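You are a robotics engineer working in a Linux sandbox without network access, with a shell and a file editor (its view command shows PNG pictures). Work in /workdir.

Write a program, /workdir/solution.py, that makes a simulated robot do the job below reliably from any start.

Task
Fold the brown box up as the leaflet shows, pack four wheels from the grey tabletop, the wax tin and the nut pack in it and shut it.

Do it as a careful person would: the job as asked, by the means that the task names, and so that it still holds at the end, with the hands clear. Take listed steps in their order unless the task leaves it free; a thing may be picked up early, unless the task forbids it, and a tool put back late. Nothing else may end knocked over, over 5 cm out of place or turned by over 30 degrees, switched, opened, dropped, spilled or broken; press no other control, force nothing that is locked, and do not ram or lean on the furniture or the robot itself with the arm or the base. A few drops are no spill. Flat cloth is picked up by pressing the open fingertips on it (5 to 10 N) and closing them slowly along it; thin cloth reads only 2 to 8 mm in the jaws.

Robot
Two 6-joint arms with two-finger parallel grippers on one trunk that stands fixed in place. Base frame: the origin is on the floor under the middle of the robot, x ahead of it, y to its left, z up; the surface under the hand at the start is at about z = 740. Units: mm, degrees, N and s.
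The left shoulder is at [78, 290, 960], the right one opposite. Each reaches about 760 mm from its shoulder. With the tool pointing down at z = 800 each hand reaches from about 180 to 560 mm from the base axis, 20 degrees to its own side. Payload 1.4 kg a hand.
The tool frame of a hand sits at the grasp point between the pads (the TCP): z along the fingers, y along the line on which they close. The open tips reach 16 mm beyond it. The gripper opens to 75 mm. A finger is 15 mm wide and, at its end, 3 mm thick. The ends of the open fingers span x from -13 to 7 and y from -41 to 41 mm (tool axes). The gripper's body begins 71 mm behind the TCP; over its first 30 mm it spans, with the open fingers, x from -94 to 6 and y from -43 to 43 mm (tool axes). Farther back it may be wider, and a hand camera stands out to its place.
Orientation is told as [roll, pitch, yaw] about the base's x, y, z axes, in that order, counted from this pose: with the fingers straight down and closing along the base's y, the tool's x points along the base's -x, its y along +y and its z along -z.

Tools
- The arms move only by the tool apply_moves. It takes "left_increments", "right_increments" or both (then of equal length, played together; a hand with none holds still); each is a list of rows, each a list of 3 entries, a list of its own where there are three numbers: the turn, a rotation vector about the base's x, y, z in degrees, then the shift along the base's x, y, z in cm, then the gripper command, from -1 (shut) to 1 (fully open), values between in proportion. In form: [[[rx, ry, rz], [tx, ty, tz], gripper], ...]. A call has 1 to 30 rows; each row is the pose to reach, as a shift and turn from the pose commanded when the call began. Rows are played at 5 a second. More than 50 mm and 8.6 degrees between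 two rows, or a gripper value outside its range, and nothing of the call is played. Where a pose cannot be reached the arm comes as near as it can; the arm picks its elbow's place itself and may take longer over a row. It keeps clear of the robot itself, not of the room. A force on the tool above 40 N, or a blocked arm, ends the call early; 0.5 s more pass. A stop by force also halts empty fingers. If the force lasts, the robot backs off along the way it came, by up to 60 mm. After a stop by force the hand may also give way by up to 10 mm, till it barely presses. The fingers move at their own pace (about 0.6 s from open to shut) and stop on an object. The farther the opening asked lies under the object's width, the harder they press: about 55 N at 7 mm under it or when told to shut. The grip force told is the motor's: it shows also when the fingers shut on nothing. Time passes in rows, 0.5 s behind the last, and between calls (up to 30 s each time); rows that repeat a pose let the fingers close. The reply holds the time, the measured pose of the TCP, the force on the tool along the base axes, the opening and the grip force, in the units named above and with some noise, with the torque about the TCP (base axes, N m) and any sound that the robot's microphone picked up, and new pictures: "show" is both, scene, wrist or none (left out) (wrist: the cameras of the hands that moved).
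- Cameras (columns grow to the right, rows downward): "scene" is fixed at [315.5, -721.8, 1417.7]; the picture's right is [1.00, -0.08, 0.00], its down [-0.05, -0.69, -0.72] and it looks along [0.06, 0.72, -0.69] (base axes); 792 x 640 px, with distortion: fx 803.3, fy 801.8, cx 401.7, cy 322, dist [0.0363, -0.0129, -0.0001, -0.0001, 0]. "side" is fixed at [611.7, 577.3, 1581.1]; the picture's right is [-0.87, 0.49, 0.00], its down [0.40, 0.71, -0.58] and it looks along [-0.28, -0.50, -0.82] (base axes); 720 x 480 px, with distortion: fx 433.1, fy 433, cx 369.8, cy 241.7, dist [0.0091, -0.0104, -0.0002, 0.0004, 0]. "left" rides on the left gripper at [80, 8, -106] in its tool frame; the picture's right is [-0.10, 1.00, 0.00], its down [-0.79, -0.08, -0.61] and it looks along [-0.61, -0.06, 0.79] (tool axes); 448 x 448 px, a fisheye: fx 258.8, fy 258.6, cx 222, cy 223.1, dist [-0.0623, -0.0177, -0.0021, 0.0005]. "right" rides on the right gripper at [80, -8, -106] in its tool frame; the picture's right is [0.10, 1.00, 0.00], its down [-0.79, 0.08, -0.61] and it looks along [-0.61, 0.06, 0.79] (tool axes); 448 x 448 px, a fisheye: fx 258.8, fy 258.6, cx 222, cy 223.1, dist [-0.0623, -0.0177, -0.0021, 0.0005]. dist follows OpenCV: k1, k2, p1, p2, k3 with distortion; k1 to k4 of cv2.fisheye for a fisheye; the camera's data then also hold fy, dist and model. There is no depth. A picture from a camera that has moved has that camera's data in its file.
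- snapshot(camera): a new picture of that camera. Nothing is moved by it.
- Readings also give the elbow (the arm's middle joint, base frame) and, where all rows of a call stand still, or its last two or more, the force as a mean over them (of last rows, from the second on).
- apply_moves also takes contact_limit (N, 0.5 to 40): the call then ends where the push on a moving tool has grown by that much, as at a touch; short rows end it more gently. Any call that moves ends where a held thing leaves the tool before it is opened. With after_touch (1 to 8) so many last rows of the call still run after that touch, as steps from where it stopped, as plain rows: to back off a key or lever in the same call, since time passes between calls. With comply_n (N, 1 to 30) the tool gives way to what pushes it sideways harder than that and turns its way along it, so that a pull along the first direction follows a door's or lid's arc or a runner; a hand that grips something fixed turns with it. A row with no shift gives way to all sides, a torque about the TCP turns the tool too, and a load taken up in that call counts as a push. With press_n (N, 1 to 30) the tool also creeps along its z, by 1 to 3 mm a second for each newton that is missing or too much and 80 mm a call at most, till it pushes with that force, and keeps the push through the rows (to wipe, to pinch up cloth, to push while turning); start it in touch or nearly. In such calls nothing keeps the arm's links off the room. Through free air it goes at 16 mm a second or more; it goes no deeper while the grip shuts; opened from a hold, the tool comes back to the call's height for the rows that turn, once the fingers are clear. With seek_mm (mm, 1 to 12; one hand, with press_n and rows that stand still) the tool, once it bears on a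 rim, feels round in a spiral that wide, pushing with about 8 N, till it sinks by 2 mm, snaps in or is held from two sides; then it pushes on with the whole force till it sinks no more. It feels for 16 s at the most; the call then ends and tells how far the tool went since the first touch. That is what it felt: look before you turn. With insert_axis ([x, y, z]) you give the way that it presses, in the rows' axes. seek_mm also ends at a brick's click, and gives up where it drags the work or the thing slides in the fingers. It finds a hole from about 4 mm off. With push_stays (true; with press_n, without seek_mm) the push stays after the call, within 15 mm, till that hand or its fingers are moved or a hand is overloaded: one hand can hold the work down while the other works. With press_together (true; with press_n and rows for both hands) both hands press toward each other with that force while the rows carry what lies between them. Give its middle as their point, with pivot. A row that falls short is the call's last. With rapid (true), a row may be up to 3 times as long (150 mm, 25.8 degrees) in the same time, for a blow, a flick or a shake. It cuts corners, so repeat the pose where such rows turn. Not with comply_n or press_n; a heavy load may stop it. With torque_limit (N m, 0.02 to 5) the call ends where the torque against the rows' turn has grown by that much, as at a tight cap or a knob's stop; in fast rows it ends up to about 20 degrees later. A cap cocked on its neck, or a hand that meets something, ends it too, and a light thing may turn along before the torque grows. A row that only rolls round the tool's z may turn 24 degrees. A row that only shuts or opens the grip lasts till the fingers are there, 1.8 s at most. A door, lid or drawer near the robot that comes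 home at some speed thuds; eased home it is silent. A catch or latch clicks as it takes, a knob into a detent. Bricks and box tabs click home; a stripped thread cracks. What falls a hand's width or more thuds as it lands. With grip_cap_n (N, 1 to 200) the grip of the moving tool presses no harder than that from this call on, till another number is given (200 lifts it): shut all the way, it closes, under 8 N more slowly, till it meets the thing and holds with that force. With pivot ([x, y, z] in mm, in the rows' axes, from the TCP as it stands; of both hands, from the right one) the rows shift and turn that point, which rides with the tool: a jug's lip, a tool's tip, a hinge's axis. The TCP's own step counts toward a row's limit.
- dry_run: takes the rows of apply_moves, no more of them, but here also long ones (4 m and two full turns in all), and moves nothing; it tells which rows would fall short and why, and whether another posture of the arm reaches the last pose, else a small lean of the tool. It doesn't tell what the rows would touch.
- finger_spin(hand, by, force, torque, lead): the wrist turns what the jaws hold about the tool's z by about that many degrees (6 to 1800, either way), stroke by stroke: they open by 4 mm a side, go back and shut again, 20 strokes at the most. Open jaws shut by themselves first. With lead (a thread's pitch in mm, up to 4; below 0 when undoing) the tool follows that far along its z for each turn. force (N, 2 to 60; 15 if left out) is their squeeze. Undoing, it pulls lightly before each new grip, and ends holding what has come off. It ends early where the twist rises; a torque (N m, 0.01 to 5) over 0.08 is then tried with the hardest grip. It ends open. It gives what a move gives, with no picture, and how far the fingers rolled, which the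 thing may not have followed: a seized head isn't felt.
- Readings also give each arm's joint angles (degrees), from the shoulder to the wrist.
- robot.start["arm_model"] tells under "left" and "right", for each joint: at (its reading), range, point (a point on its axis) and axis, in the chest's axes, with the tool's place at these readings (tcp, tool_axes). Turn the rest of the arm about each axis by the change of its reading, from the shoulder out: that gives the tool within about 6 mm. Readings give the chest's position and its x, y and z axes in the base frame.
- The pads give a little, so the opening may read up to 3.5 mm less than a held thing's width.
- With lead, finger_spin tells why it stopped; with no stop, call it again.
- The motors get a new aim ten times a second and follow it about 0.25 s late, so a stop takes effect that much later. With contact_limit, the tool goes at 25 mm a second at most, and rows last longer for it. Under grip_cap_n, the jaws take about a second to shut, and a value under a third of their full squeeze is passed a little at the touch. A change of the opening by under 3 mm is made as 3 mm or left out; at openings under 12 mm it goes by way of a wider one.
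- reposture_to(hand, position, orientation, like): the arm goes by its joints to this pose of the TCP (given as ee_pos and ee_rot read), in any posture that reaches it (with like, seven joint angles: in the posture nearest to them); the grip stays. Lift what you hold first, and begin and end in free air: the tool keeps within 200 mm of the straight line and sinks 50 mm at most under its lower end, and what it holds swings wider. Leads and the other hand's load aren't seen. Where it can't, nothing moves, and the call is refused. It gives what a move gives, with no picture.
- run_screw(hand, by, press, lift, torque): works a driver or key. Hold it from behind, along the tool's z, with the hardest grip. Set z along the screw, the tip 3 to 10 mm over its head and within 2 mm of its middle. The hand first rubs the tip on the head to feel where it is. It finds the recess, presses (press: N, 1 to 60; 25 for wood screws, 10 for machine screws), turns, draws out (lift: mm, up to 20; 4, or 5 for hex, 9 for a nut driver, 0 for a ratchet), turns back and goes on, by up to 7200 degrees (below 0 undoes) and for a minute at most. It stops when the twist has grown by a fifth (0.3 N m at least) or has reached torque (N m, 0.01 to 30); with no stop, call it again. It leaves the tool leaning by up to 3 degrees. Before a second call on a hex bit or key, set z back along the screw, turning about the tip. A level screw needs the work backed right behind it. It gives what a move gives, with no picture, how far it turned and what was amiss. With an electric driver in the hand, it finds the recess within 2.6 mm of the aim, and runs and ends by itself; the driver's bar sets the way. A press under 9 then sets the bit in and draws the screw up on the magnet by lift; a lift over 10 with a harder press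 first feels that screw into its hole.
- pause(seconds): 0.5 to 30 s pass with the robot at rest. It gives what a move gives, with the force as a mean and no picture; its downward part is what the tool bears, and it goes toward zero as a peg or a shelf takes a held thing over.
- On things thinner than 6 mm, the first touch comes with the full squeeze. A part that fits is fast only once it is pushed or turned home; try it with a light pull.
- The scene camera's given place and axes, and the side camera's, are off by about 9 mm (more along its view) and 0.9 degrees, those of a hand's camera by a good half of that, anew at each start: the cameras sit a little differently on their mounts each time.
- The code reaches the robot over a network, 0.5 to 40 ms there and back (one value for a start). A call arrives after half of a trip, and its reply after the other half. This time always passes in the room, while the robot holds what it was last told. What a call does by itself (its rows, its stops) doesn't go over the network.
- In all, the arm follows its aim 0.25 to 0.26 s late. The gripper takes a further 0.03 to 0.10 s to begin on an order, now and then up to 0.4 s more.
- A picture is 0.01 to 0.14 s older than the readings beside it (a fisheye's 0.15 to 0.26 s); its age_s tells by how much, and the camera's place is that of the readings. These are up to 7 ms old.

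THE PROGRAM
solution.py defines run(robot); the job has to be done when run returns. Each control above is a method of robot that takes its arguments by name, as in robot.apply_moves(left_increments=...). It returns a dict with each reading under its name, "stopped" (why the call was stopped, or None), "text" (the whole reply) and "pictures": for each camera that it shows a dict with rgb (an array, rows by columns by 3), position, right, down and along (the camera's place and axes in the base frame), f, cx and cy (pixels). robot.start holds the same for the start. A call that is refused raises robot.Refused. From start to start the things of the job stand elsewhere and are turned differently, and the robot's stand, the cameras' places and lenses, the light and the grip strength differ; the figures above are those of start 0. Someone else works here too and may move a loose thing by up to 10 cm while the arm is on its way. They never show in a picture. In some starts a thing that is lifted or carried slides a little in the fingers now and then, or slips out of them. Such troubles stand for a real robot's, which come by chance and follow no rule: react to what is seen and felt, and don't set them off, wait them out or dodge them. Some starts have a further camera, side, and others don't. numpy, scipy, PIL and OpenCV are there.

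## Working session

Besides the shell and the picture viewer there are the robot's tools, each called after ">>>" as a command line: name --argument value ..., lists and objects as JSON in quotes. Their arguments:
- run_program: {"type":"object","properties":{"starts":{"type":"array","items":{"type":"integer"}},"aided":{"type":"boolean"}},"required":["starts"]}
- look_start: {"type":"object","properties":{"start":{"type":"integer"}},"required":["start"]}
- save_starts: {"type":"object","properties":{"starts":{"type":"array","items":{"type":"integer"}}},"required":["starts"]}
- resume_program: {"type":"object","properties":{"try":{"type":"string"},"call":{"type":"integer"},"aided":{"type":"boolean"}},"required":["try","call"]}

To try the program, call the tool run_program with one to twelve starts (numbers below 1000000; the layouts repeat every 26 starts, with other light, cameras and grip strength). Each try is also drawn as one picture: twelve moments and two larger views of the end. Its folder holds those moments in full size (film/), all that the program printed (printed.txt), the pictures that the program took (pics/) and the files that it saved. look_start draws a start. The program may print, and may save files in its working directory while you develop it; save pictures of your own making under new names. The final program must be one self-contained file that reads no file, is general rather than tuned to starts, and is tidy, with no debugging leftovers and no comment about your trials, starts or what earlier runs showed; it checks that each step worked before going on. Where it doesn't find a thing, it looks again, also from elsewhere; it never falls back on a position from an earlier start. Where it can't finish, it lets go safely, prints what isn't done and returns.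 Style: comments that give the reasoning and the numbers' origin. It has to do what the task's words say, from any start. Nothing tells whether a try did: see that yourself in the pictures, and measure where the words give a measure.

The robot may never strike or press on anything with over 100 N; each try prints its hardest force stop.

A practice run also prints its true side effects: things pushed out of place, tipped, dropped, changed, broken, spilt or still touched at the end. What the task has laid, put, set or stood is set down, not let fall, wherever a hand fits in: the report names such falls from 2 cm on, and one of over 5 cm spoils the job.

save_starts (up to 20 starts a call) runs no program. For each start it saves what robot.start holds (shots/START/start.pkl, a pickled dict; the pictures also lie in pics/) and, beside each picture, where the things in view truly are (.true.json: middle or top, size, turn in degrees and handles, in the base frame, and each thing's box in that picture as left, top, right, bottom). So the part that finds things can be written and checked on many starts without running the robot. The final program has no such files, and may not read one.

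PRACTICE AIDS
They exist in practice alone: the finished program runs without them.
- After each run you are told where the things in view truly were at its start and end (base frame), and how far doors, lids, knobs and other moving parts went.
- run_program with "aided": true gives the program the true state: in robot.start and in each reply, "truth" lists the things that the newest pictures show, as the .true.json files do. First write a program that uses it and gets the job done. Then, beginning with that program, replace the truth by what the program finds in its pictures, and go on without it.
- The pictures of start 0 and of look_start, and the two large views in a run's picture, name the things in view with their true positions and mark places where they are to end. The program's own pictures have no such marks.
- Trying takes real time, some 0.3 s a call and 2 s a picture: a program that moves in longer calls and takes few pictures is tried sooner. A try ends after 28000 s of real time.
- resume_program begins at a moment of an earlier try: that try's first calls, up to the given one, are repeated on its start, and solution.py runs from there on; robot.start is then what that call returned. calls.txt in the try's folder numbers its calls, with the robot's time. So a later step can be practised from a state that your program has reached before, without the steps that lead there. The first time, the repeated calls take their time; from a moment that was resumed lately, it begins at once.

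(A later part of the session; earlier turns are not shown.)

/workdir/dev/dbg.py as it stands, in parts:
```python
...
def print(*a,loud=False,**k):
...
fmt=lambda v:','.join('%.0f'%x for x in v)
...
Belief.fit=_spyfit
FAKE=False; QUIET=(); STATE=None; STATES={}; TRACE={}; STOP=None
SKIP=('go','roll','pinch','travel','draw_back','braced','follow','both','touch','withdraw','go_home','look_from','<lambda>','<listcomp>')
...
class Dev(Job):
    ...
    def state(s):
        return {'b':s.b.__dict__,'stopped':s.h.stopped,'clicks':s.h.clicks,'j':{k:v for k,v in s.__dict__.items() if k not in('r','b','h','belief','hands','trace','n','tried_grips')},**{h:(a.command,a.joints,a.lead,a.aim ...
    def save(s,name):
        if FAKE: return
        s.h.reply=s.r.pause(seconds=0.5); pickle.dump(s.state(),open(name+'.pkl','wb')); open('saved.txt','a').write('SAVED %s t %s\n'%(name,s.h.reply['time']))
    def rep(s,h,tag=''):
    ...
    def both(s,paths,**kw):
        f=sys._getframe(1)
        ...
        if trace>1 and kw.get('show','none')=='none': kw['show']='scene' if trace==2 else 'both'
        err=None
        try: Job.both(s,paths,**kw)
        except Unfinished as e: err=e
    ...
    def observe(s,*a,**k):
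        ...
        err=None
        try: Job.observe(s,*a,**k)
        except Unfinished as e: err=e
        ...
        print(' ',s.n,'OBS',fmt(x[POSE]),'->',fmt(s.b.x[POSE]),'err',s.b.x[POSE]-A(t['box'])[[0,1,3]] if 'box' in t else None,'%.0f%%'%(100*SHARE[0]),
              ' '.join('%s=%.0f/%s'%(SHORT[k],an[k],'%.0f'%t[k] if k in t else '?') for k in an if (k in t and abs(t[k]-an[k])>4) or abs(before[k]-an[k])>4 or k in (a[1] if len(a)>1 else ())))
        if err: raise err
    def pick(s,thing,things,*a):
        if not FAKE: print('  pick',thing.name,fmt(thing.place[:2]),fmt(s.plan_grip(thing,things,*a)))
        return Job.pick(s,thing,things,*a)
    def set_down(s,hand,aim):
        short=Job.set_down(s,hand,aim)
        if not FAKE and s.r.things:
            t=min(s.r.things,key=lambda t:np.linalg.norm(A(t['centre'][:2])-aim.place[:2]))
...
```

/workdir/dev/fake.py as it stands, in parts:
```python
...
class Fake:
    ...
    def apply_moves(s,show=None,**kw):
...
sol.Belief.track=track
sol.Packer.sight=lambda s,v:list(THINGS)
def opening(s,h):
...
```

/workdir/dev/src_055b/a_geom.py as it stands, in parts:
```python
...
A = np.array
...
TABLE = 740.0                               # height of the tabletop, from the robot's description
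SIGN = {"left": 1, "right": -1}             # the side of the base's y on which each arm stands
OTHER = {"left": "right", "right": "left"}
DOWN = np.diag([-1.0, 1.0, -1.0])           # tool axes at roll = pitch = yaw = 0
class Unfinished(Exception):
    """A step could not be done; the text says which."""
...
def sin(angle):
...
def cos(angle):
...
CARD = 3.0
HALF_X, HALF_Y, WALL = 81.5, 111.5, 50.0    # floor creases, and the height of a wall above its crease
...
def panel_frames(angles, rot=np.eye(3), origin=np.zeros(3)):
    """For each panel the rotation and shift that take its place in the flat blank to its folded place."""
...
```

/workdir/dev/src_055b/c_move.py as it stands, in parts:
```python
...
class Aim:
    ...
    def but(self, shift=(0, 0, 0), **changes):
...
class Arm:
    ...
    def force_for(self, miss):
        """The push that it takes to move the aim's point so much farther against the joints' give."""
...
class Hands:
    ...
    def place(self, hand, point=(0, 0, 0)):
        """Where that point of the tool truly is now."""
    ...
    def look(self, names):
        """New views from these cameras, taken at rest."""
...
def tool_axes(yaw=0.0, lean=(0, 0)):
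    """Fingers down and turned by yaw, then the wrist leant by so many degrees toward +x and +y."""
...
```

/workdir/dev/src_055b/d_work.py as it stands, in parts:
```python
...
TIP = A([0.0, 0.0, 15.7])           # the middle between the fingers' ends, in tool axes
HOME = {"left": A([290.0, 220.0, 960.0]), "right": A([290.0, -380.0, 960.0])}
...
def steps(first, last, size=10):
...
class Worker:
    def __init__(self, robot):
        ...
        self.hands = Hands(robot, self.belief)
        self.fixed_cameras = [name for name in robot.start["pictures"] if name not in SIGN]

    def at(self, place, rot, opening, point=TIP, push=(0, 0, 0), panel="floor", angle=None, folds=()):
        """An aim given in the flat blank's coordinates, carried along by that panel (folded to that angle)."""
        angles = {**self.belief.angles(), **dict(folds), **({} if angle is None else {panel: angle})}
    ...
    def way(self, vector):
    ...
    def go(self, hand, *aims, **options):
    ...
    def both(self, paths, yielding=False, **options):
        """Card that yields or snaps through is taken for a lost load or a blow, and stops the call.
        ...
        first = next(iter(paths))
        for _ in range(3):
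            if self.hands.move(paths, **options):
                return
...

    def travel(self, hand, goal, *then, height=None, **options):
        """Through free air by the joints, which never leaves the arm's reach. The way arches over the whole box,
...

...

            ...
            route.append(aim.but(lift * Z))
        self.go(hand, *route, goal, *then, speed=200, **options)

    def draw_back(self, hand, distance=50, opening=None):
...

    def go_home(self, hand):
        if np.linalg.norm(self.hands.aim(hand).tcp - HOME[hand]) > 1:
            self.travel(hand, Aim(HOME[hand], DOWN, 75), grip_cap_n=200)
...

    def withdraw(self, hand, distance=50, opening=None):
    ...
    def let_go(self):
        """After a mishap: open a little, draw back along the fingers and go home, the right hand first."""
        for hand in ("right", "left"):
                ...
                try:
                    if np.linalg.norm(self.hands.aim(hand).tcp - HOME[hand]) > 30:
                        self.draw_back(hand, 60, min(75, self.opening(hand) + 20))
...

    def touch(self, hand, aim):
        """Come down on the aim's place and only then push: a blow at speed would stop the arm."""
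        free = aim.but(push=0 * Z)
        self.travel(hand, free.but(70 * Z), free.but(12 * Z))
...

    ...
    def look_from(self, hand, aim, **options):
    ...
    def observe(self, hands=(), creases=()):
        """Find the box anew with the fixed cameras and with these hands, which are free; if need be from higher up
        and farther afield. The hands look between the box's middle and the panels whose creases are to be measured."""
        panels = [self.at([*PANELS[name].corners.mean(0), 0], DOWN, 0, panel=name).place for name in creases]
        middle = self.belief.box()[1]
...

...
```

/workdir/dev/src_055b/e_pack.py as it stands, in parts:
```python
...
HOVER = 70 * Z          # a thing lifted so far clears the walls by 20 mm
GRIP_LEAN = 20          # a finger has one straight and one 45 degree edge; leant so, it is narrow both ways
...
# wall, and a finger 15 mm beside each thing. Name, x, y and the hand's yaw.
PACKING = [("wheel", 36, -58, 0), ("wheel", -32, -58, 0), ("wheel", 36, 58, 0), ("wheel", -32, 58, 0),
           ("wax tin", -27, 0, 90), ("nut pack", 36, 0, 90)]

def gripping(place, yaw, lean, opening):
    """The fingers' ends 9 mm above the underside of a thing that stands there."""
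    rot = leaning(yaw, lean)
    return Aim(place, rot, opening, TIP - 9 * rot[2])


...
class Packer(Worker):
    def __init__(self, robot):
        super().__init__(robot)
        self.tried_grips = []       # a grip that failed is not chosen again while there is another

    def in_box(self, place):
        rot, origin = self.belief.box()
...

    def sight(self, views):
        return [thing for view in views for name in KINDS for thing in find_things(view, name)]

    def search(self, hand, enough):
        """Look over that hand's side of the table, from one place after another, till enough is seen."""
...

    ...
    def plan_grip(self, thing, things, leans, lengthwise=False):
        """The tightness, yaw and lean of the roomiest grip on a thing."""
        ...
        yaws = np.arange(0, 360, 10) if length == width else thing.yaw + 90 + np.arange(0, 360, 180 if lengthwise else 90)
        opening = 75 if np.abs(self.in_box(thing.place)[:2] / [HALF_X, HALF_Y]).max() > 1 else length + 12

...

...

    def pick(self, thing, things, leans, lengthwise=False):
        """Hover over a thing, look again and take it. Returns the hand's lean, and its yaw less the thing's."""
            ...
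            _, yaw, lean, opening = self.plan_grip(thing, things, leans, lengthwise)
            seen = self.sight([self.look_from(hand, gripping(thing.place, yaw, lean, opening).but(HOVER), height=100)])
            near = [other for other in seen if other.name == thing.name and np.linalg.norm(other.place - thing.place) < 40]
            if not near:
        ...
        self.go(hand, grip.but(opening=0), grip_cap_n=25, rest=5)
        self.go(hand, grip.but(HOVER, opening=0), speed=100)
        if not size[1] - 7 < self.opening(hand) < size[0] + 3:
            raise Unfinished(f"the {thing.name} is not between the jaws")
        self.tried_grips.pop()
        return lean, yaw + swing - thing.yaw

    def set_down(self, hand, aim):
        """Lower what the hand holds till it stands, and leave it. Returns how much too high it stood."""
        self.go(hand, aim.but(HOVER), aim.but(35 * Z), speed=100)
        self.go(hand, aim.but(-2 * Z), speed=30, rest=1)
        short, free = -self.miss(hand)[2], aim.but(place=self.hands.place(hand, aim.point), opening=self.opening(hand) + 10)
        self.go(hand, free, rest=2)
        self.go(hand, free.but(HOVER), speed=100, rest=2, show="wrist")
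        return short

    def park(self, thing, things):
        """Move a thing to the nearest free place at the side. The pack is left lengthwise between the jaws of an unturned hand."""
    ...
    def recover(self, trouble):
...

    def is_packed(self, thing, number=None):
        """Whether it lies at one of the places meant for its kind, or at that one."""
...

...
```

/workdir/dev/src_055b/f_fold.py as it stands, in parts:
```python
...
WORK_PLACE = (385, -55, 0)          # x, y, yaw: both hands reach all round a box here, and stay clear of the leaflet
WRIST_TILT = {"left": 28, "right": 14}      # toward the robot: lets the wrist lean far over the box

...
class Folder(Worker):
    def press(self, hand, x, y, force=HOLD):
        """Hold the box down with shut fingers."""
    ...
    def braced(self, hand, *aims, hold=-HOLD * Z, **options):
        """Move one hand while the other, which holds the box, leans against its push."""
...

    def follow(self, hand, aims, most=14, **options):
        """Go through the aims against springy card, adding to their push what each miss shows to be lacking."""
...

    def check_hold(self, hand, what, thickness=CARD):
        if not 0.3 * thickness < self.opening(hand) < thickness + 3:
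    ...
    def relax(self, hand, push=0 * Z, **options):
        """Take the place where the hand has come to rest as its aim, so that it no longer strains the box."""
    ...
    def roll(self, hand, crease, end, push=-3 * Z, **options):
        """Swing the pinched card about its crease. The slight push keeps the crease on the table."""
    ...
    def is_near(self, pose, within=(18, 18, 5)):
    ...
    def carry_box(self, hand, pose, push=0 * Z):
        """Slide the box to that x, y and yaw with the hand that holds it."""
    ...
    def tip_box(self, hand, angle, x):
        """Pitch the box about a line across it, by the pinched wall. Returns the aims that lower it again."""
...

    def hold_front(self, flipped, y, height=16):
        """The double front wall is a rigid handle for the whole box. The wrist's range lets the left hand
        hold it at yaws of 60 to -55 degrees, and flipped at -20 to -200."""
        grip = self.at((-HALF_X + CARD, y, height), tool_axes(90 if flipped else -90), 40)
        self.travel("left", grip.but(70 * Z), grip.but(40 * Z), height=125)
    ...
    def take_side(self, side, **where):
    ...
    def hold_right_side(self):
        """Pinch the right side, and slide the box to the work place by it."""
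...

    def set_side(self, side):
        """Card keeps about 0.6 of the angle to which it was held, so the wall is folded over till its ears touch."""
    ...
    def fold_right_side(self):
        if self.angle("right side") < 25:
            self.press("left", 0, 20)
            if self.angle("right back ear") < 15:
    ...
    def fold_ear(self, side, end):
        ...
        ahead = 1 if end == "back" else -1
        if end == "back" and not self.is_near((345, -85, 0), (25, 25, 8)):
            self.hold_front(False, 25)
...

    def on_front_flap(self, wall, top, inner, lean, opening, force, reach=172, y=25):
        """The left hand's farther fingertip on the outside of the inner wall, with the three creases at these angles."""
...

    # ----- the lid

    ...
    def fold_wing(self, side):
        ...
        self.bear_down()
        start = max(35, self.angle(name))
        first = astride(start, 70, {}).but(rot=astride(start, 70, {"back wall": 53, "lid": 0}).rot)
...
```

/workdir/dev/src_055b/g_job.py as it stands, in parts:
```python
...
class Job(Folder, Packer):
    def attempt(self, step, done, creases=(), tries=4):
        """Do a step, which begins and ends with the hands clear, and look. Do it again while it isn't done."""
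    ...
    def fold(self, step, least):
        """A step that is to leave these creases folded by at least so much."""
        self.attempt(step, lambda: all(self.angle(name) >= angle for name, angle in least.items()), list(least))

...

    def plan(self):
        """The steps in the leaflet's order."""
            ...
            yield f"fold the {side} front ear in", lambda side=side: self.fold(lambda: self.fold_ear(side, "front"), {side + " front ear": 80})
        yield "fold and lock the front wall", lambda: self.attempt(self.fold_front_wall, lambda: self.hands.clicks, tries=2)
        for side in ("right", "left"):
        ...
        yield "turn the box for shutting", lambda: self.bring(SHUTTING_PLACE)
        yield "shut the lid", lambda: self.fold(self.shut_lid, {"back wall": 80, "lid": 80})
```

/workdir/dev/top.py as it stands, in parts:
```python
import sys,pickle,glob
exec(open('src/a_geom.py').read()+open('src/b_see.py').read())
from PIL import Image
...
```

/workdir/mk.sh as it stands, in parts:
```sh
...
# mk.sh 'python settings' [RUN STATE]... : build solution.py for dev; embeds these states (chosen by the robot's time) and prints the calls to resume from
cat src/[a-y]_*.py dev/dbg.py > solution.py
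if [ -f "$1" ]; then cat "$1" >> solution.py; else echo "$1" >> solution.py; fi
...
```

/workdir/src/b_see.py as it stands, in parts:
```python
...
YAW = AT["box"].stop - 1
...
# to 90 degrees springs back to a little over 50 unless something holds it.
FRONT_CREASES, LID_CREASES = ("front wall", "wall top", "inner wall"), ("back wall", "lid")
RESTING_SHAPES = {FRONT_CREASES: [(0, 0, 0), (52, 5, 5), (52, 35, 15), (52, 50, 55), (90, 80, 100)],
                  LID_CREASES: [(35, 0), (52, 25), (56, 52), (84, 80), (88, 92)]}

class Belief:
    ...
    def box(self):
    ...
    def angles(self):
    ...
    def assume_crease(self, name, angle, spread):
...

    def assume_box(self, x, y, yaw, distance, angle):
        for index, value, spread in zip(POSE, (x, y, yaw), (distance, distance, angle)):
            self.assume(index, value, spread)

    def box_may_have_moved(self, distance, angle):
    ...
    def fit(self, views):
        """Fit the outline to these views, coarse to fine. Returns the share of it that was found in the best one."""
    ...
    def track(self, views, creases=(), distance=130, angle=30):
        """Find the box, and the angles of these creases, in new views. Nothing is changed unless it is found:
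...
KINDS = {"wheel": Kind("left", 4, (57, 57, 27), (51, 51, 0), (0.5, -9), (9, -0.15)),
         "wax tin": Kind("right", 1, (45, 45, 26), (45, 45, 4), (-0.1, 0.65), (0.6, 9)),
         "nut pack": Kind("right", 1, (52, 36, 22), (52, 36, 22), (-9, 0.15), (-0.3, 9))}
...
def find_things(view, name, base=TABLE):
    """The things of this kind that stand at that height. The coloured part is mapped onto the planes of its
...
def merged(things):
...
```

```bash
cd /workdir && python3 - <<'E'
def sub(path, pairs):
    s=open(path).read()
    for a,b in pairs:
        if isinstance(a,tuple):
            i=s.index(a[0]); j=s.index(a[1],i) if a[1] else len(s); s=s[:i]+b+s[j:]
        else:
            assert s.count(a)==1,(path,a,s.count(a)); s=s.replace(a,b)
    open(path,'w').write(s)
open('dev/sub.py','w').write('''def sub(path, pairs):
    path='/workdir/'+path; s=open(path).read()
    for a,b in pairs:
        if isinstance(a,tuple):
            i=s.index(a[0]); j=s.index(a[1],i) if a[1] else len(s); s=s[:i]+b+s[j:]
        else:
            assert s.count(a)==1,(path,a,s.count(a)); s=s.replace(a,b)
    open(path,'w').write(s)
''')
sub('src/b_see.py',[('''FRONT_CREASES, LID_CREASES = ("front wall", "wall top", "inner wall"), ("back wall", "lid")''','''FRONT_CREASES, LID_CREASES = ("front wall", "wall top", "inner wall"), ("back wall", "lid", "lid flap")'''),
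 ("[(35, 0), (52, 25), (56, 52), (84, 80), (88, 92)]","[(35, 0, 70), (52, 25, 70), (56, 52, 72), (84, 80, 80), (88, 92, 88)]")])
sub('src/d_work.py',[
('''if name not in SIGN]

    def at''','''if name not in SIGN]
        self.last_out = "right"         # the hand that set out last; the other one may be holding the box for it

    def at'''),
('''        self.go(hand, *route, goal, *then, speed=200, **options)
''','''        if self.is_home(hand):
            self.last_out = hand
        self.go(hand, *route, goal, *then, speed=200, **options)
'''),
('''    def go_home(self, hand):
        if np.linalg.norm(self.hands.aim(hand).tcp - HOME[hand]) > 1:''','''    def is_home(self, hand, within=30):
        return np.linalg.norm(self.hands.aim(hand).tcp - HOME[hand]) < within

    def go_home(self, hand):
        if not self.is_home(hand, 1):'''),
(('''        """After a mishap: open a little''','''            for _ in range(3):
                try:'''),'''        """After a mishap: open a little, draw back along the fingers and go home. The hand that holds the box goes
        last, since card that springs back against a finger would else hang on it."""
        for hand in (self.last_out, OTHER[self.last_out]):
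'''),
('''if np.linalg.norm(self.hands.aim(hand).tcp - HOME[hand]) > 30:''','if not self.is_home(hand):'),
('''whose creases are to be measured."""''','''whose creases are to be measured.
        Returns the views."""'''),
('''distance, angle):
                return
''','''distance, angle):
                return views
'''),
])
sub('src/f_fold.py',[
(('    def follow(self','    def check_hold'),'''    def follow(self, hand, aims, most=14, ways=(1, 1, 1), **options):
        """Go through the aims against springy card, adding to their push what each miss shows to be lacking,
        along those of the base's axes that are given."""
        extra = np.zeros(3)
        for aim in aims:
            for _ in range(4):
                push = aim.push + extra
                push *= min(1, most / (np.linalg.norm(push) + 1e-9))
                self.braced(hand, aim.but(push=push), yielding=True, **options)
                miss = self.miss(hand) * ways
                extra = push - aim.push + np.clip(0.7 * self.hands.arms[hand].force_for(miss) * ways, -2, 2)
                if np.linalg.norm(miss) < 6:
                    break

'''),
('''    def hold_front(self, flipped, y, height=16):''','''    def hold_front(self, flipped, y, height=16, lean=0):'''),
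('''tool_axes(90 if flipped else -90), 40)''','''tool_axes(90 if flipped else -90, (0, lean)), 40)'''),
('''    def set_side(self, side):''','''    def return_to_work_place(self):
        if not self.is_near(WORK_PLACE, (40, 40, 12)):
            self.hold_right_side()
            self.withdraw("right", opening=30)
            self.observe(SIGN)

    def set_side(self, side):'''),
('''        if self.angle("right side") < 25:
            self.press("left", 0, 20)''','''        if self.angle("right side") < 25:
            self.press("left", 0, 20)'''),
('''        if end == "back" and not self.is_near((345, -85, 0), (25, 25, 8)):''','''        if end == "front":
            self.return_to_work_place()
        elif not self.is_near((345, -85, 0), (25, 25, 8)):'''),
(('    def on_front_flap','    # ----- the lid'),'''    def on_front_flap(self, wall, top, inner, lean, opening, force, reach):
        """The left hand's farther fingertip on the outside of the inner wall, with the three creases at these angles."""
        axes, shift = panel_frames(dict(zip(FRONT_CREASES, (wall, top, inner))))["inner wall"]
        corner = np.interp(wall + top + inner, [160, 200], [3, 0])
        return self.at(axes @ A([-reach, 25, 0]) + shift, tool_axes(-90, (-lean, 0)), opening, (0, opening / 2 + corner, TIP[2]), force * axes[:, 2])

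    def curling(self, bend, wall=90, effort=1):
        """The farther fingertip curls the wall top and the inner wall over by so much in all,
        while the nearer one comes to lie outside the front wall."""
        top, reach = min(max(bend - 15, bend / 2), 98), np.interp(bend, [24, 60], [167, 173])
        lean = min(45, np.interp(bend, [20, 45, 80, 110, 125], [45, 35, 18, 5, 0]) + 90 - wall)
        force = effort * np.interp(bend, [0, 45, 80, 120], [0, 330, 330, 300]) / (reach - 135)      # the creases' moment (N mm) over the lever
        tip = self.on_front_flap(wall, top, bend - top, lean, 0, 0, reach)
        span = (tip.place - self.at((-HALF_X, 0, CARD / 2), DOWN, 0).place) @ self.way([sin(wall), 0, cos(wall)]) + CARD / 2
        aim = self.on_front_flap(wall, top, bend - top, lean, span / sin(wall + lean) + np.interp(bend, [30, 85, 110], [30, 5, 0]), force, reach)
        return aim.but(push=aim.push + self.way(X) * max(0, 3.5 - aim.push @ self.way(X)))

    def hold_for_front_wall(self):
        """Held a little beyond upright, the right side's edge is a stop for the front wall."""
        if not self.is_near(FRONT_PLACE, (40, 40, 12)):
            self.return_to_work_place()
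        self.take_side("right", x=15, tilt=-20)
        self.roll("right", "right side", 93, 0 * Z)
        self.carry_box("right", FRONT_PLACE)
        self.observe(["left"])

    def raise_front_wall(self):
        """The right hand tips the box, so that the left fingers get under the flat wall and can push it up."""
        held = self.hands.aim("right")
        self.tip_box("right", 9, 150)
        low = self.at((-155, 25, 14), tool_axes(-90, (-45, 0)), 0)
        self.travel("left", low.but(self.way([-50, 0, 60])), low.but(self.way([-45, 0, 3])))
        self.go("left", low)
        under = self.on_front_flap(14, 7, 6, 45, 0, 2.5, 152)
        self.both({"right": [held.but(push=-5 * Z - under.push * [1, 1, 0])], "left": [under]}, speed=40)
        self.braced("left", under)
        self.braced("left", *[self.on_front_flap(angle, 8, 7, 45, max(0, angle - 45), 3.5, 158) for angle in steps(14, 88)])
        for name, angle in (("front wall", 89), ("wall top", 6), ("inner wall", 5), ("left front ear", 90), ("right front ear", 90)):
            self.belief.assume_crease(name, angle, 3)
        self.belief.box_may_have_moved(6, 2)
        self.belief.fit(self.hands.look([*self.fixed_cameras, "left"]))

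    def raise_sprung_wall(self, bend):
        """A wall that has sprung half way back is taken between the jaws as it stands."""
        wall = self.angle("front wall")
        first = self.curling(bend - 10, wall).but(push=0 * Z)
        first = first.but(opening=min(75, first.opening + 12))
        self.travel("left", first.but(-50 * first.rot[:, 2]), height=125)
        self.go("left", first)
        self.follow("left", [self.curling(bend, angle, 0) for angle in steps(wall, 90)])

    def roll_front_wall(self, start):
        def astride(opening, height, down, lean=0):
            return self.at((-HALF_X - CARD / 2, 25, height), tool_axes(-90, (0, lean)), opening, (0, -opening / 2, TIP[2]), (2, 0, -down))

        self.belief.assume_crease("right side", 93, 2)
        self.roll("right", "right side", 89, -5 * Z)        # the inner wall has to pass between the sides
        self.follow("left", [self.curling(bend) for bend in range(24, 61, 12) if bend > start])
        # From here on a harder push inward would only bend the ears into the inner wall's way.
        self.follow("left", [self.curling(bend) for bend in range(72, 121, 12) if bend > start - 12], ways=Z)
        self.follow("left", [astride(36, 24, 10), astride(31, 19, 8)], most=18, ways=Z)
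        # The sloping wall bears the hand up till it is nearly upright. The lean makes room for the right hand.
        for opening, down, lean in ((24, 6, 0), (17, 4, 0), (12, 3, 0), (12, 3, 24), (0, 2, 24)):
            self.braced("left", astride(max(opening, 9), 20, down, lean).but(opening=opening), yielding=True, rest=2)
        self.check_hold("left", "front wall", 10)
        self.assume_front_wall_rolled()
        self.relax("left", -2 * Z)
        self.withdraw("right", opening=30)

    def assume_front_wall_rolled(self):
        for name, angle in (("front wall", 90), ("wall top", 80), ("inner wall", 100), ("right side", 88), ("left side", 88)):
            self.belief.assume_crease(name, angle, 2)

    def lock_front_wall(self):
        """The right hand presses on the wall's top while the left jaws hold the tabs over their slots. They click
        home at about 22 N once the jaws let the inner wall slide; if not, the jaws squeeze them into line again."""
        self.observe(["right"])
        top = self.at((-HALF_X + CARD, -90, WALL + CARD), tool_axes(0, (0, -10)), 0, TIP - 3 * X, -27 * Z)
        self.go("left", self.hands.aim("left"), grip_cap_n=7, rest=4, yielding=True)
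        self.touch("right", top)
        for opening, force in ((14, 27), (0, 29), (14, 31), (0, 27), (14, 33)):
            self.go("right", top.but(push=-force * Z), rest=2, yielding=True)
            self.go("left", self.hands.aim("left").but(opening=opening), grip_cap_n=30, rest=5, yielding=True)
            if self.hands.clicks:
                break
        self.withdraw("left", 70, 35)
        self.withdraw("right", 30)

    def fold_front_wall(self):
        bend = self.angle("wall top") + self.angle("inner wall")
        if bend > 150:
            self.hold_front(False, 25, lean=24)
        else:
            self.hold_for_front_wall()
            if self.angle("front wall") < 25:
                self.raise_front_wall()
            else:
                self.raise_sprung_wall(bend)
            self.roll_front_wall(bend)
        self.lock_front_wall()

'''),
('''start = max(35, self.angle(name))''','''start = max(30 if side == "right" else 8, self.angle(name))       # as flat as the wrist's range allows'''),
('''WRIST_TILT =''','''FRONT_PLACE = (430, -70, -50)       # the front wall faces the left hand
WRIST_TILT ='''),
])
sub('src/e_pack.py',[
(('PACKING = [','\n\n\ndef gripping'),'''PACKING = [("wheel", 38, -58, 0), ("wheel", -28, -58, 0), ("wheel", 38, 58, 0), ("wheel", -28, 58, 0),
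           ("wax tin", -25, 0, 90), ("nut pack", 38, 0, 90)]'''),
('''while there is another
''','''while there is another
        self.carried = {}           # for a hand that carries a thing, the grip with which it took it
'''),
(('    def sight(self','    def search'),'''    def is_inside(self, thing):
        return (np.abs(self.in_box(thing.place)[:2]) < [HALF_X, HALF_Y]).all()

    def sight(self, views, base=TABLE):
        return [thing for view in views for name in KINDS for thing in find_things(view, name, base)]

'''),
('''opening = 75 if np.abs(self.in_box(thing.place)[:2] / [HALF_X, HALF_Y]).max() > 1 else length + 12''','''opening = length + 12 if self.is_inside(thing) else 75'''),
('''.but(HOVER), height=100)])
            near''','''.but(HOVER), height=100)], thing.place[2])
            near'''),
(('''        self.go(hand, grip.but(HOVER, opening=0), speed=100)''','''        self.tried_grips.pop()'''),'''        if not size[1] - 7 < self.opening(hand) < size[0] + 3:
            raise Unfinished(f"the {thing.name} is not between the jaws")
        self.carried[hand] = grip.but(opening=0)
        self.go(hand, grip.but(HOVER, opening=0), speed=100)
        if self.opening(hand) < size[1] - 7:
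            raise Unfinished(f"the {thing.name} slipped out of the jaws")
'''),
('''        self.go(hand, free, rest=2)
''','''        self.go(hand, free, rest=2)
        del self.carried[hand]
'''),
('''        self.go(hand, free.but(HOVER), speed=100, rest=2, show="wrist")
        return short
''','''        self.go(hand, free.but(HOVER), speed=100)

    def let_go(self):
        """What a hand still carries goes back where it came from."""
        for hand, grip in list(self.carried.items()):
            try:
                if self.opening(hand) > 15:
                    self.travel(hand, grip.but(HOVER), height=100)
                    self.set_down(hand, grip)
            except Unfinished as trouble:
                print(f"while the {hand} hand put its load back, {trouble}")
        self.carried = {}
        super().let_go()
'''),
('''and leave it. Returns how much too high it stood."""''','''and leave it."""'''),
('''        short, free = -self.miss(hand)[2], aim.but(''','''        free = aim.but('''),
(('    def is_packed',None),'''    def contents(self):
        """What lies in the box. Only the hands' cameras look steeply enough over its walls."""
        views = [view for view in self.observe(SIGN) if view.name in SIGN]
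        return merged([thing for thing in self.sight(views, TABLE + CARD) if self.is_inside(thing) and thing.doubt < 8])

    def fills(self, thing, place):
        """Whether it lies at that place, and at least 3 mm clear of where the lid's flap and wings come down."""
        rim = self.in_box(thing.rim())
        return (thing.name == place[0] and np.linalg.norm(self.in_box(thing.place)[:2] - place[1:3]) < 14
                and rim[:, 0].min() > -67 and np.abs(rim[:, 1]).max() < 101)

    def put_in(self, thing, things, place):
        hand, (name, x, y, yaw) = KINDS[thing.name].hand, place
        self.pick(thing, things, [GRIP_LEAN], True)
        aim = gripping(self.at((x, y, CARD), DOWN, 0).place, self.belief.x[YAW] + yaw, GRIP_LEAN, 0)
        view = self.look_from(hand, aim.but(HOVER), height=100)
        self.belief.box_may_have_moved(2, 0.5)
        self.belief.track([view])
        # The thing may have slid in the fingers: aim with its middle as the camera sees it now.
        expected = self.hands.place(hand, aim.point)
        slid = [held.place - expected for held in find_things(view, name, expected[2]) if held.doubt < 4 and np.linalg.norm(held.place - expected) < 20]
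        self.set_down(hand, aim.but(place=self.at((x, y, CARD), DOWN, 0).place, point=aim.point + sum(slid[:1], np.zeros(3)) @ aim.rot))

    def pack_next(self, inside, free):
        """First put right what lies astray in the box, else fetch the thing for the first free place."""
        astray = [thing for thing in inside if not any(self.fills(thing, place) for place in PACKING)]
        for thing in astray:
            places = [place for place in free if place[0] == thing.name]
            if places:
                return self.put_in(thing, inside, min(places, key=lambda place: np.linalg.norm(self.in_box(thing.place)[:2] - place[1:3])))
        name = free[0][0]

        def loose(things):
            return [thing for thing in things if thing.name == name and not self.is_inside(thing)]

        things = self.search(KINDS[name].hand, loose)
        cost, thing = min(((self.plan_grip(thing, things, [GRIP_LEAN], True)[0], thing) for thing in loose(things)), key=lambda pair: pair[0])
        return self.park(thing, things) if cost > 40 else self.put_in(thing, things, free[0])

    def pack(self):
        """One thing after another, till a look into the box shows all six in their places."""
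        for _ in range(16):
            inside = self.contents()
            free = [place for place in PACKING if not any(self.fills(thing, place) for thing in inside)]
            if not free:
                return
            try:
                self.pack_next(inside, free)
                for hand in SIGN:
                    self.go_home(hand)
            except Unfinished as trouble:
                self.recover(trouble)
        raise Unfinished("still to be packed: " + ", ".join(place[0] for place in free))
'''),
])
sub('src/g_job.py',[
('''list(least))''','''tuple(least))'''),
('''    def plan(self):''','''    def fold_and_lock_front_wall(self):
        """Pictures don't show whether the tabs are in their slots, but their click does."""
        self.attempt(self.fold_front_wall, lambda: self.hands.clicks, FRONT_CREASES)
        self.assume_front_wall_rolled()

    def is_shut(self):
        return self.angle("back wall") + self.angle("lid") > 173

    def plan(self):'''),
('''lambda: self.attempt(self.fold_front_wall, lambda: self.hands.clicks, tries=2)''','self.fold_and_lock_front_wall'),
('''lambda: self.fold(self.shut_lid, {"back wall": 80, "lid": 80})''','''lambda: self.attempt(self.shut_lid, self.is_shut, LID_CREASES)'''),
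])
sub('dev/dbg.py',[
("try: Job.observe(s,*a,**k)","try: views=Job.observe(s,*a,**k)"),
("        if FAKE: return\n        t=s.r.t","        if FAKE: return views\n        t=s.r.t"),
("else ())))\n        if err: raise err\n","else ())))\n        if err: raise err\n        return views\n    def contents(s):\n        c=Job.contents(s); print('  inside',[(t.name[:3],fmt(s.in_box(t.place)[:2]),int(t.doubt)) for t in c]); return c\n"),
("'trace','n','tried_grips')","'trace','n','tried_grips','carried')"),
("short=Job.set_down(s,hand,aim)\n        if not FAKE and s.r.things:","Job.set_down(s,hand,aim); short=0\n        if not FAKE: s.h.reply=s.r.apply_moves(**{hand+'_increments':[[[0,0,0],[0,0,0],s.h.aim(hand).opening/37.5-1]]},show='wrist')\n        if not FAKE and s.r.things:"),
])
E
sed -n 70,100p dev/fake.py
```

```text
            if 'centre' in t and 'moves' not in t: T[(t['name'],tuple(t['centre']))]=t
    THINGS=[Thing(n,A([*c[:2],TABLE]),t['yaw'],1) for (n,c),t in T.items() if n in KINDS]
    BOX=[[*c[:2],t['yaw']+90] for (n,c),t in T.items() if n=='brown box'][0]
    r=Fake(pickle.load(open(f'shots/{start}/start.pkl','rb'))); d=r.d=sol.Dev(r); print('start',start,BOX)
    for i,(name,step) in enumerate(d.plan()):
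        d.stage=i
        if len(args)>1 and i>int(args[1]): break
        if len(args)==1: print(' ==',i,name,'t=%.0f calls=%d'%(r.t,r.calls))
        try: step()
        except Unfinished as e: print('FAILED',name,e); break
    print(' t=%.0f calls=%d'%(r.t,r.calls))
```

```bash
cd /workdir && python3 - <<'E'
exec(open('dev/sub.py').read())
sub('dev/fake.py',[("sol.Packer.sight=lambda s,v:","sol.Packer.sight=lambda s,v,base=0:"),
("        try: step()","        if i==7 and os.environ.get('SPRUNG'):\n            for n,a in zip(FRONT_CREASES,eval(os.environ['SPRUNG'])): d.b.assume_crease(n,a,1)\n        try: step()")])
sub('dev/dbg.py',[("FAKE=False; QUIET=();","FAULT=None; FAKE=False; QUIET=();"),
("        err=None\n        try: Job.both","        if FAULT and not FAKE and not s.__dict__.get('faulted') and FAULT(s,f,paths): s.faulted=1; raise Unfinished('PROVOKED')\n        err=None\n        try: Job.both")])
E
./mk.sh ''; python3 dev/fake.py '[0]' | cut -c1-150; for S in 52,50,55 52,5,5 52,35,15 90,80,100; do echo $S; SPRUNG=$S python3 dev/fake.py '[0]' 7 | grep -E "front|sprung|FAIL"; done
```

```text
start 0 [312.0, -48.0, 0.0]
 == 0 find the flat box t=0 calls=0
 == 1 make room for folding t=30 calls=11
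   wheel 390,189 0,340,20 -> 450,240 -9
   wheel 309,181 0,330,20 -> 310,380 33
   wax tin 334,-263 0,10,20 -> 335,-410 -22
   nut pack 447,-338 0,34,20 -> 435,-410 74
 == 2 slide the flat box into place t=118 calls=59
 == 3 fold the right side up t=143 calls=70
    press:1308 ['left'] {'table': 2}
    lift_back_ear:1460 ['right'] {'box': 3}
 == 4 fold the left side up t=233 calls=109
 == 5 fold the right front ear in t=291 calls=133
 == 6 fold the left front ear in t=330 calls=148
 == 7 fold and lock the front wall t=369 calls=163
 == 8 fold the right back ear in t=472 calls=215
 == 9 fold the left back ear in t=541 calls=242
 == 10 raise the back wall and the lid t=580 calls=257
    relax:1339 ['left'] {'body': 9}
    raise_lid:1667 ['right'] {'joint': 3}
    bear_down:1413 ['left'] {'body': -4}
    raise_lid:1677 ['left'] {'body': 2}
 == 11 fold the right wing t=669 calls=293
    look_at:1034 ['right'] {'hands': 17}
    bear_down:1413 ['left'] {'table': 0}
    fold_wing:1699 ['left'] {'joint': 4}
 == 12 fold the left wing t=741 calls=318
    fold_wing:1692 ['right'] {'joint': 3}
 == 13 fold the lid's flap t=809 calls=342
    bear_down:1413 ['left'] {'body': 8}
 == 14 turn the box for packing t=869 calls=365
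 == 15 pack the wheels, the wax tin and the nut pack t=896 calls=377
  inside []
   wheel 450,240 0,350,20 -> 362,-89 -40
  inside [('whe', '38,-58', 1)]
   wheel 378,307 0,0,20 -> 311,-46 -40
  inside [('whe', '38,-58', 1), ('whe', '-28,-58', 1)]
   wheel 310,380 0,30,20 -> 436,0 -40
  inside [('whe', '38,58', 1), ('whe', '38,-58', 1), ('whe', '-28,-58', 1)]
   wheel 267,294 0,300,20 -> 386,42 -40
  inside [('whe', '38,58', 1), ('whe', '38,-58', 1), ('whe', '-28,58', 1), ('whe', '-28,-58', 1)]
   wax tin 335,-410 0,340,20 -> 351,-4 50
  inside [('whe', '38,58', 1), ('whe', '38,-58', 1), ('whe', '-28,58', 1), ('whe', '-28,-58', 1), ('wax', '-25,-0', 1)]
   nut pack 435,-410 0,-16,20 -> 399,-44 50
  inside [('whe', '38,58', 1), ('whe', '38,-58', 1), ('whe', '-28,58', 1), ('whe', '-28,-58', 1), ('wax', '-25,-0', 1), ('nut', '38,-0', 1)]
 == 16 turn the box for shutting t=1123 calls=477
    carry_box:1370 ['left'] {'things': -2}
    move_box:1719 ['left'] {'things': 5}
    move_box:1719 ['left'] {'things': 5}
    move_box:1719 ['left'] {'joint': 4}
 == 17 shut the lid t=1152 calls=489
    shut_lid:1729 ['left'] {'table': 3}
    shut_lid:1732 ['right'] {'joint': 3, 'box': 2}
    shut_lid:1735 ['left'] {'things': 8}
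    shut_lid:1738 ['left'] {'table': -5}
    shut_lid:1739 ['left'] {'easel': 0}
    shut_lid:1740 ['left'] {'easel': -3}
 t=1202 calls=514
52,50,55
    raise_sprung_wall:1599 ['left', 'right'] {'hands': 18}
52,5,5
52,35,15
90,80,100
```

```bash
cd /workdir && cat > dev/set058.py <<'E'
Dev.trace=1; TRACE={"roll_front_wall":2,"raise_sprung_wall":2}
def FAULT(s,f,paths):
    k=int(round(abs(s.r.start['left_ee_pos'][0])*10))%6
    if f.f_code.co_name!='roll_front_wall' or 'left' not in paths: return False
    a=paths['left'][0]
    return (k==0 and a.opening==24) or (k==1 and a.place[2]<TABLE+70)
E
./mk.sh dev/set058.py
```

```text
(no output)
```

>>> run_program --starts '[26,28,32,35,39,40,42,43,44,45,46,47]' --aided true

```text
start 26: the program ran to its end; ended at 223 s after 114 calls; force stops 0; side effects: none; picture: runs/058_start26/film.png
truly, at the start (base frame, mm): brown box middle [312.0, -48.0, 741.0], turned -90.0 degrees; wheel middle [309.0, 181.0, 754.0], turned -95.0 degrees; brown box inside top [314.0, -48.0, 743.0], turned -90.0 degrees; wheel middle [390.0, 189.0, 754.0], turned -74.0 degrees; wheel middle [267.0, 294.0, 754.0], turned -56.0 degrees; wheel middle [378.0, 306.0, 754.0], turned -37.0 degrees; wax tin middle [333.0, -263.0, 753.0], turned 174.0 degrees; nut pack middle [447.0, -338.0, 751.0], turned -146.0 degrees; brown box right side middle [312.0, -184.0, 741.0], turned to 0.0 degrees (shut 90.0, open 0.0); brown box right front ear middle [205.0, -183.0, 741.0], turned to -0.0 degrees (shut 90.0, open 0.0); brown box right back ear middle [418.0, -184.0, 741.0], turned to 0.0 degrees (shut 90.0, open 0.0); brown box front wall middle [206.0, -47.0, 741.0], turned to -0.0 degrees (shut 90.0, open 0.0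); brown box back wall middle [419.0, -48.0, 741.0], turned to -0.0 degrees (shut 90.0, open 0.0); brown box left side middle [313.0, 88.0, 741.0], turned to 0.0 degrees (shut 90.0, open 0.0); brown box wall top middle [178.0, -47.0, 741.0], turned to -0.0 degrees (shut 90.0, open 0.0); brown box left front ear middle [205.0, 89.0, 741.0], turned to -0.0 degrees (shut 90.0, open 0.0)
truly, at the end (base frame, mm): brown box middle [370.0, -30.0, 742.0], turned -91.0 degrees; wheel middle [454.0, 238.0, 754.0], turned -63.0 degrees; brown box inside top [372.0, -30.0, 743.0], turned -91.0 degrees; wheel middle [301.0, 379.0, 754.0], turned -49.0 degrees; wheel middle [267.0, 294.0, 754.0], turned -56.0 degrees; wheel middle [378.0, 306.0, 754.0], turned -37.0 degrees; wax tin middle [342.0, -412.0, 753.0], turned 141.0 degrees; nut pack middle [437.0, -406.0, 751.0], turned -107.0 degrees; brown box left front ear middle [266.0, 109.0, 742.0], turned to 0.0 degrees (shut 90.0, open 0.0); brown box left side middle [373.0, 106.0, 742.0], turned to 0.2 degrees (shut 90.0, open 0.0); brown box right front ear middle [260.0, -156.0, 759.0], turned to -0.0 degrees (shut 90.0, open 0.0); brown box right side middle [368.0, -158.0, 759.0], turned to 46.3 degrees (shut 90.0, open 0.0); brown box left back ear middle [479.0, 104.0, 742.0], turned to 1.0 degrees (shut 90.0, open 0.0); brown box front wall middle [264.0, -27.0, 742.0], turned to 0.0 degrees (shut 90.0, open 0.0); brown box wall top middle [236.0, -27.0, 742.0], turned to 0.0 degrees (shut 90.0, open 0.0); brown box inner wall middle [209.0, -26.0, 742.0], turned to 0.0 degrees (shut 90.0, open 0.0)
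truly, parts that move: brown box right side turns from 90 (shut) to 0 (open) degrees: 0 at the start, 0 to 89 on the way, 46.3 at the end; brown box right front ear turns from 90 (shut) to 0 (open) degrees: -0 at the start, -0 to -0 on the way, -0 at the end; brown box right back ear turns from 90 (shut) to 0 (open) degrees: 0 at the start, -0.8 to 42.9 on the way, 7.3 at the end; brown box front wall turns from 90 (shut) to 0 (open) degrees: -0 at the start, -0 to -0 on the way, 0 at the end; brown box back wall turns from 90 (shut) to 0 (open) degrees: -0 at the start, -0 to 1 on the way, -0 at the end; brown box left side turns from 90 (shut) to 0 (open) degrees: 0 at the start, 0 to 0.2 on the way, 0.2 at the end; brown box wall top turns from 90 (shut) to 0 (open) degrees: -0 at the start, -0 to -0 on the way, 0 at the end; brown box left front ear turns from 90 (shut) to 0 (open) degrees: -0 at the start, -0 to -0 on the way, 0 at the end
trying again, since the wheel is no longer where it was seen
^^^
  File "solution.py", line 1895, in spy
    return track(views,*aa,**kk)
  File "solution.py", line 641, in track
    if creases in RESTING_SHAPES:
       ^^^^^^^^^^^^^^^^^^^^^^^^^
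TypeError: unhashable type: 'list'

FAILED fold the right side up

start 28: the program ran to its end; ended at 267 s after 131 calls; force stops 0; side effects: none; picture: runs/058_start28/film.png
truly, at the start (base frame, mm): brown box middle [391.0, -73.0, 741.0], turned -100.0 degrees; wheel middle [236.0, 221.0, 754.0], turned -43.0 degrees; brown box inside top [393.0, -74.0, 743.0], turned -100.0 degrees; wheel middle [469.0, 265.0, 754.0], turned -3.0 degrees; wheel middle [338.0, 185.0, 754.0], turned -84.0 degrees; wheel middle [209.0, 109.0, 754.0], turned -122.0 degrees; wax tin middle [295.0, -365.0, 753.0], turned -146.0 degrees; nut pack middle [498.0, -422.0, 751.0], turned -37.0 degrees; brown box right side middle [367.0, -207.0, 741.0], turned to 0.0 degrees (shut 90.0, open 0.0); brown box right front ear middle [261.0, -188.0, 741.0], turned to -0.0 degrees (shut 90.0, open 0.0); brown box left front ear middle [310.0, 80.0, 741.0], turned to -0.0 degrees (shut 90.0, open 0.0); brown box right back ear middle [471.0, -226.0, 741.0], turned to 0.0 degrees (shut 90.0, open 0.0); brown box front wall middle [287.0, -55.0, 741.0], turned to -0.0 degrees (shut 90.0, open 0.0); brown box wall top middle [259.0, -50.0, 741.0], turned to -0.0 degrees (shut 90.0, open 0.0); brown box back wall middle [496.0, -92.0, 741.0], turned to -0.0 degrees (shut 90.0, open 0.0); brown box left side middle [415.0, 61.0, 741.0], turned to 0.0 degrees (shut 90.0, open 0.0)
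truly, at the end (base frame, mm): brown box middle [392.0, -73.0, 741.0], turned -100.0 degrees; wheel middle [366.0, 231.0, 754.0], turned -70.0 degrees; brown box inside top [393.0, -73.0, 743.0], turned -100.0 degrees; wheel middle [285.0, 273.0, 754.0], turned -3.0 degrees; wheel middle [372.0, 331.0, 754.0], turned -95.0 degrees; wheel middle [469.0, 265.0, 754.0], turned -3.0 degrees; wax tin middle [322.0, -416.0, 753.0], turned -118.0 degrees; nut pack middle [420.0, -414.0, 751.0], turned 73.0 degrees; brown box left front ear middle [309.0, 80.0, 742.0], turned to 0.0 degrees (shut 90.0, open 0.0); brown box right front ear middle [263.0, -181.0, 759.0], turned to -0.0 degrees (shut 90.0, open 0.0); brown box right side middle [369.0, -200.0, 759.0], turned to 44.0 degrees (shut 90.0, open 0.0); brown box left side middle [415.0, 61.0, 742.0], turned to 0.1 degrees (shut 90.0, open 0.0); brown box right back ear middle [474.0, -215.0, 761.0], turned to 8.3 degrees (shut 90.0, open 0.0); brown box inner wall middle [232.0, -45.0, 742.0], turned to -0.0 degrees (shut 90.0, open 0.0); brown box wall top middle [259.0, -50.0, 742.0], turned to -0.0 degrees (shut 90.0, open 0.0); brown box front wall middle [287.0, -54.0, 742.0], turned to 0.0 degrees (shut 90.0, open 0.0)
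truly, parts that move: brown box right side turns from 90 (shut) to 0 (open) degrees: 0 at the start, 0 to 85.7 on the way, 44 at the end; brown box right front ear turns from 90 (shut) to 0 (open) degrees: -0 at the start, -0 to -0 on the way, -0 at the end; brown box left front ear turns from 90 (shut) to 0 (open) degrees: -0 at the start, -0 to -0 on the way, 0 at the end; brown box right back ear turns from 90 (shut) to 0 (open) degrees: 0 at the start, -0.2 to 47.6 on the way, 8.3 at the end; brown box front wall turns from 90 (shut) to 0 (open) degrees: -0 at the start, -0 to -0 on the way, 0 at the end; brown box wall top turns from 90 (shut) to 0 (open) degrees: -0 at the start, -0 to -0 on the way, -0 at the end; brown box back wall turns from 90 (shut) to 0 (open) degrees: -0 at the start, -0 to 0.6 on the way, 0 at the end; brown box left side turns from 90 (shut) to 0 (open) degrees: 0 at the start, 0 to 0.1 on the way, 0.1 at the end
trying again, since the wheel is not between the jaws
trying again, since a move was stopped: left hand out of reach, approached as far as the arm can: row 1 (row 1: the arm would meet the robot's body; short by 3.0 mm and 0.0 degrees)
trying again, since a move was stopped: left hand out of reach, approached as far as the arm can: row 2 (row 2: the arm would meet the robot's body; short by 3.0 mm and 0.0 degrees)
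^^^
  File "solution.py", line 1895, in spy
    return track(views,*aa,**kk)
  File "solution.py", line 641, in track
    if creases in RESTING_SHAPES:
       ^^^^^^^^^^^^^^^^^^^^^^^^^
TypeError: unhashable type: 'list'

FAILED fold the right side up

start 32: the program ran to its end; ended at 217 s after 104 calls; force stops 0; side effects: none; picture: runs/058_start32/film.png
truly, at the start (base frame, mm): brown box middle [414.0, -73.0, 741.0], turned -78.0 degrees; wheel middle [281.0, 165.0, 754.0], turned -95.0 degrees; brown box inside top [416.0, -73.0, 743.0], turned -78.0 degrees; wheel middle [358.0, 221.0, 754.0], turned -88.0 degrees; wheel middle [486.0, 187.0, 754.0], turned -25.0 degrees; wheel middle [473.0, 327.0, 754.0], turned -76.0 degrees; wax tin middle [450.0, -332.0, 753.0], turned 125.0 degrees; nut pack middle [586.0, -312.0, 751.0], turned -24.0 degrees; brown box left front ear middle [282.0, 38.0, 741.0], turned to -0.0 degrees (shut 90.0, open 0.0); brown box left side middle [387.0, 60.0, 741.0], turned to 0.0 degrees (shut 90.0, open 0.0); brown box left back ear middle [490.0, 81.0, 741.0], turned to 0.0 degrees (shut 90.0, open 0.0); brown box front wall middle [310.0, -95.0, 741.0], turned to -0.0 degrees (shut 90.0, open 0.0); brown box wall top middle [283.0, -101.0, 741.0], turned to -0.0 degrees (shut 90.0, open 0.0); brown box inner wall middle [256.0, -106.0, 741.0], turned to -0.0 degrees (shut 90.0, open 0.0); brown box back wall middle [519.0, -52.0, 741.0], turned to -0.0 degrees (shut 90.0, open 0.0); brown box right front ear middle [337.0, -228.0, 741.0], turned to -0.0 degrees (shut 90.0, open 0.0)
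truly, at the end (base frame, mm): brown box middle [355.0, -51.0, 742.0], turned -79.0 degrees; wheel middle [289.0, 293.0, 754.0], turned -91.0 degrees; brown box inside top [357.0, -50.0, 743.0], turned -79.0 degrees; wheel middle [448.0, 232.0, 754.0], turned -44.0 degrees; wheel middle [358.0, 221.0, 754.0], turned -88.0 degrees; wheel middle [473.0, 327.0, 754.0], turned -76.0 degrees; wax tin middle [432.0, -414.0, 753.0], turned 108.0 degrees; nut pack middle [330.0, -413.0, 751.0], turned 69.0 degrees; brown box left side middle [328.0, 83.0, 742.0], turned to 0.2 degrees (shut 90.0, open 0.0); brown box right front ear middle [275.0, -198.0, 759.0], turned to -0.0 degrees (shut 90.0, open 0.0); brown box left front ear middle [223.0, 61.0, 742.0], turned to 0.0 degrees (shut 90.0, open 0.0); brown box left back ear middle [432.0, 103.0, 742.0], turned to 1.3 degrees (shut 90.0, open 0.0); brown box right side middle [381.0, -177.0, 759.0], turned to 46.3 degrees (shut 90.0, open 0.0); brown box left lid wing middle [537.0, 114.0, 742.0], turned to 0.1 degrees (shut 90.0, open 0.0); brown box front wall middle [251.0, -72.0, 742.0], turned to -0.0 degrees (shut 90.0, open 0.0); brown box right back ear middle [484.0, -153.0, 762.0], turned to 7.3 degrees (shut 90.0, open 0.0)
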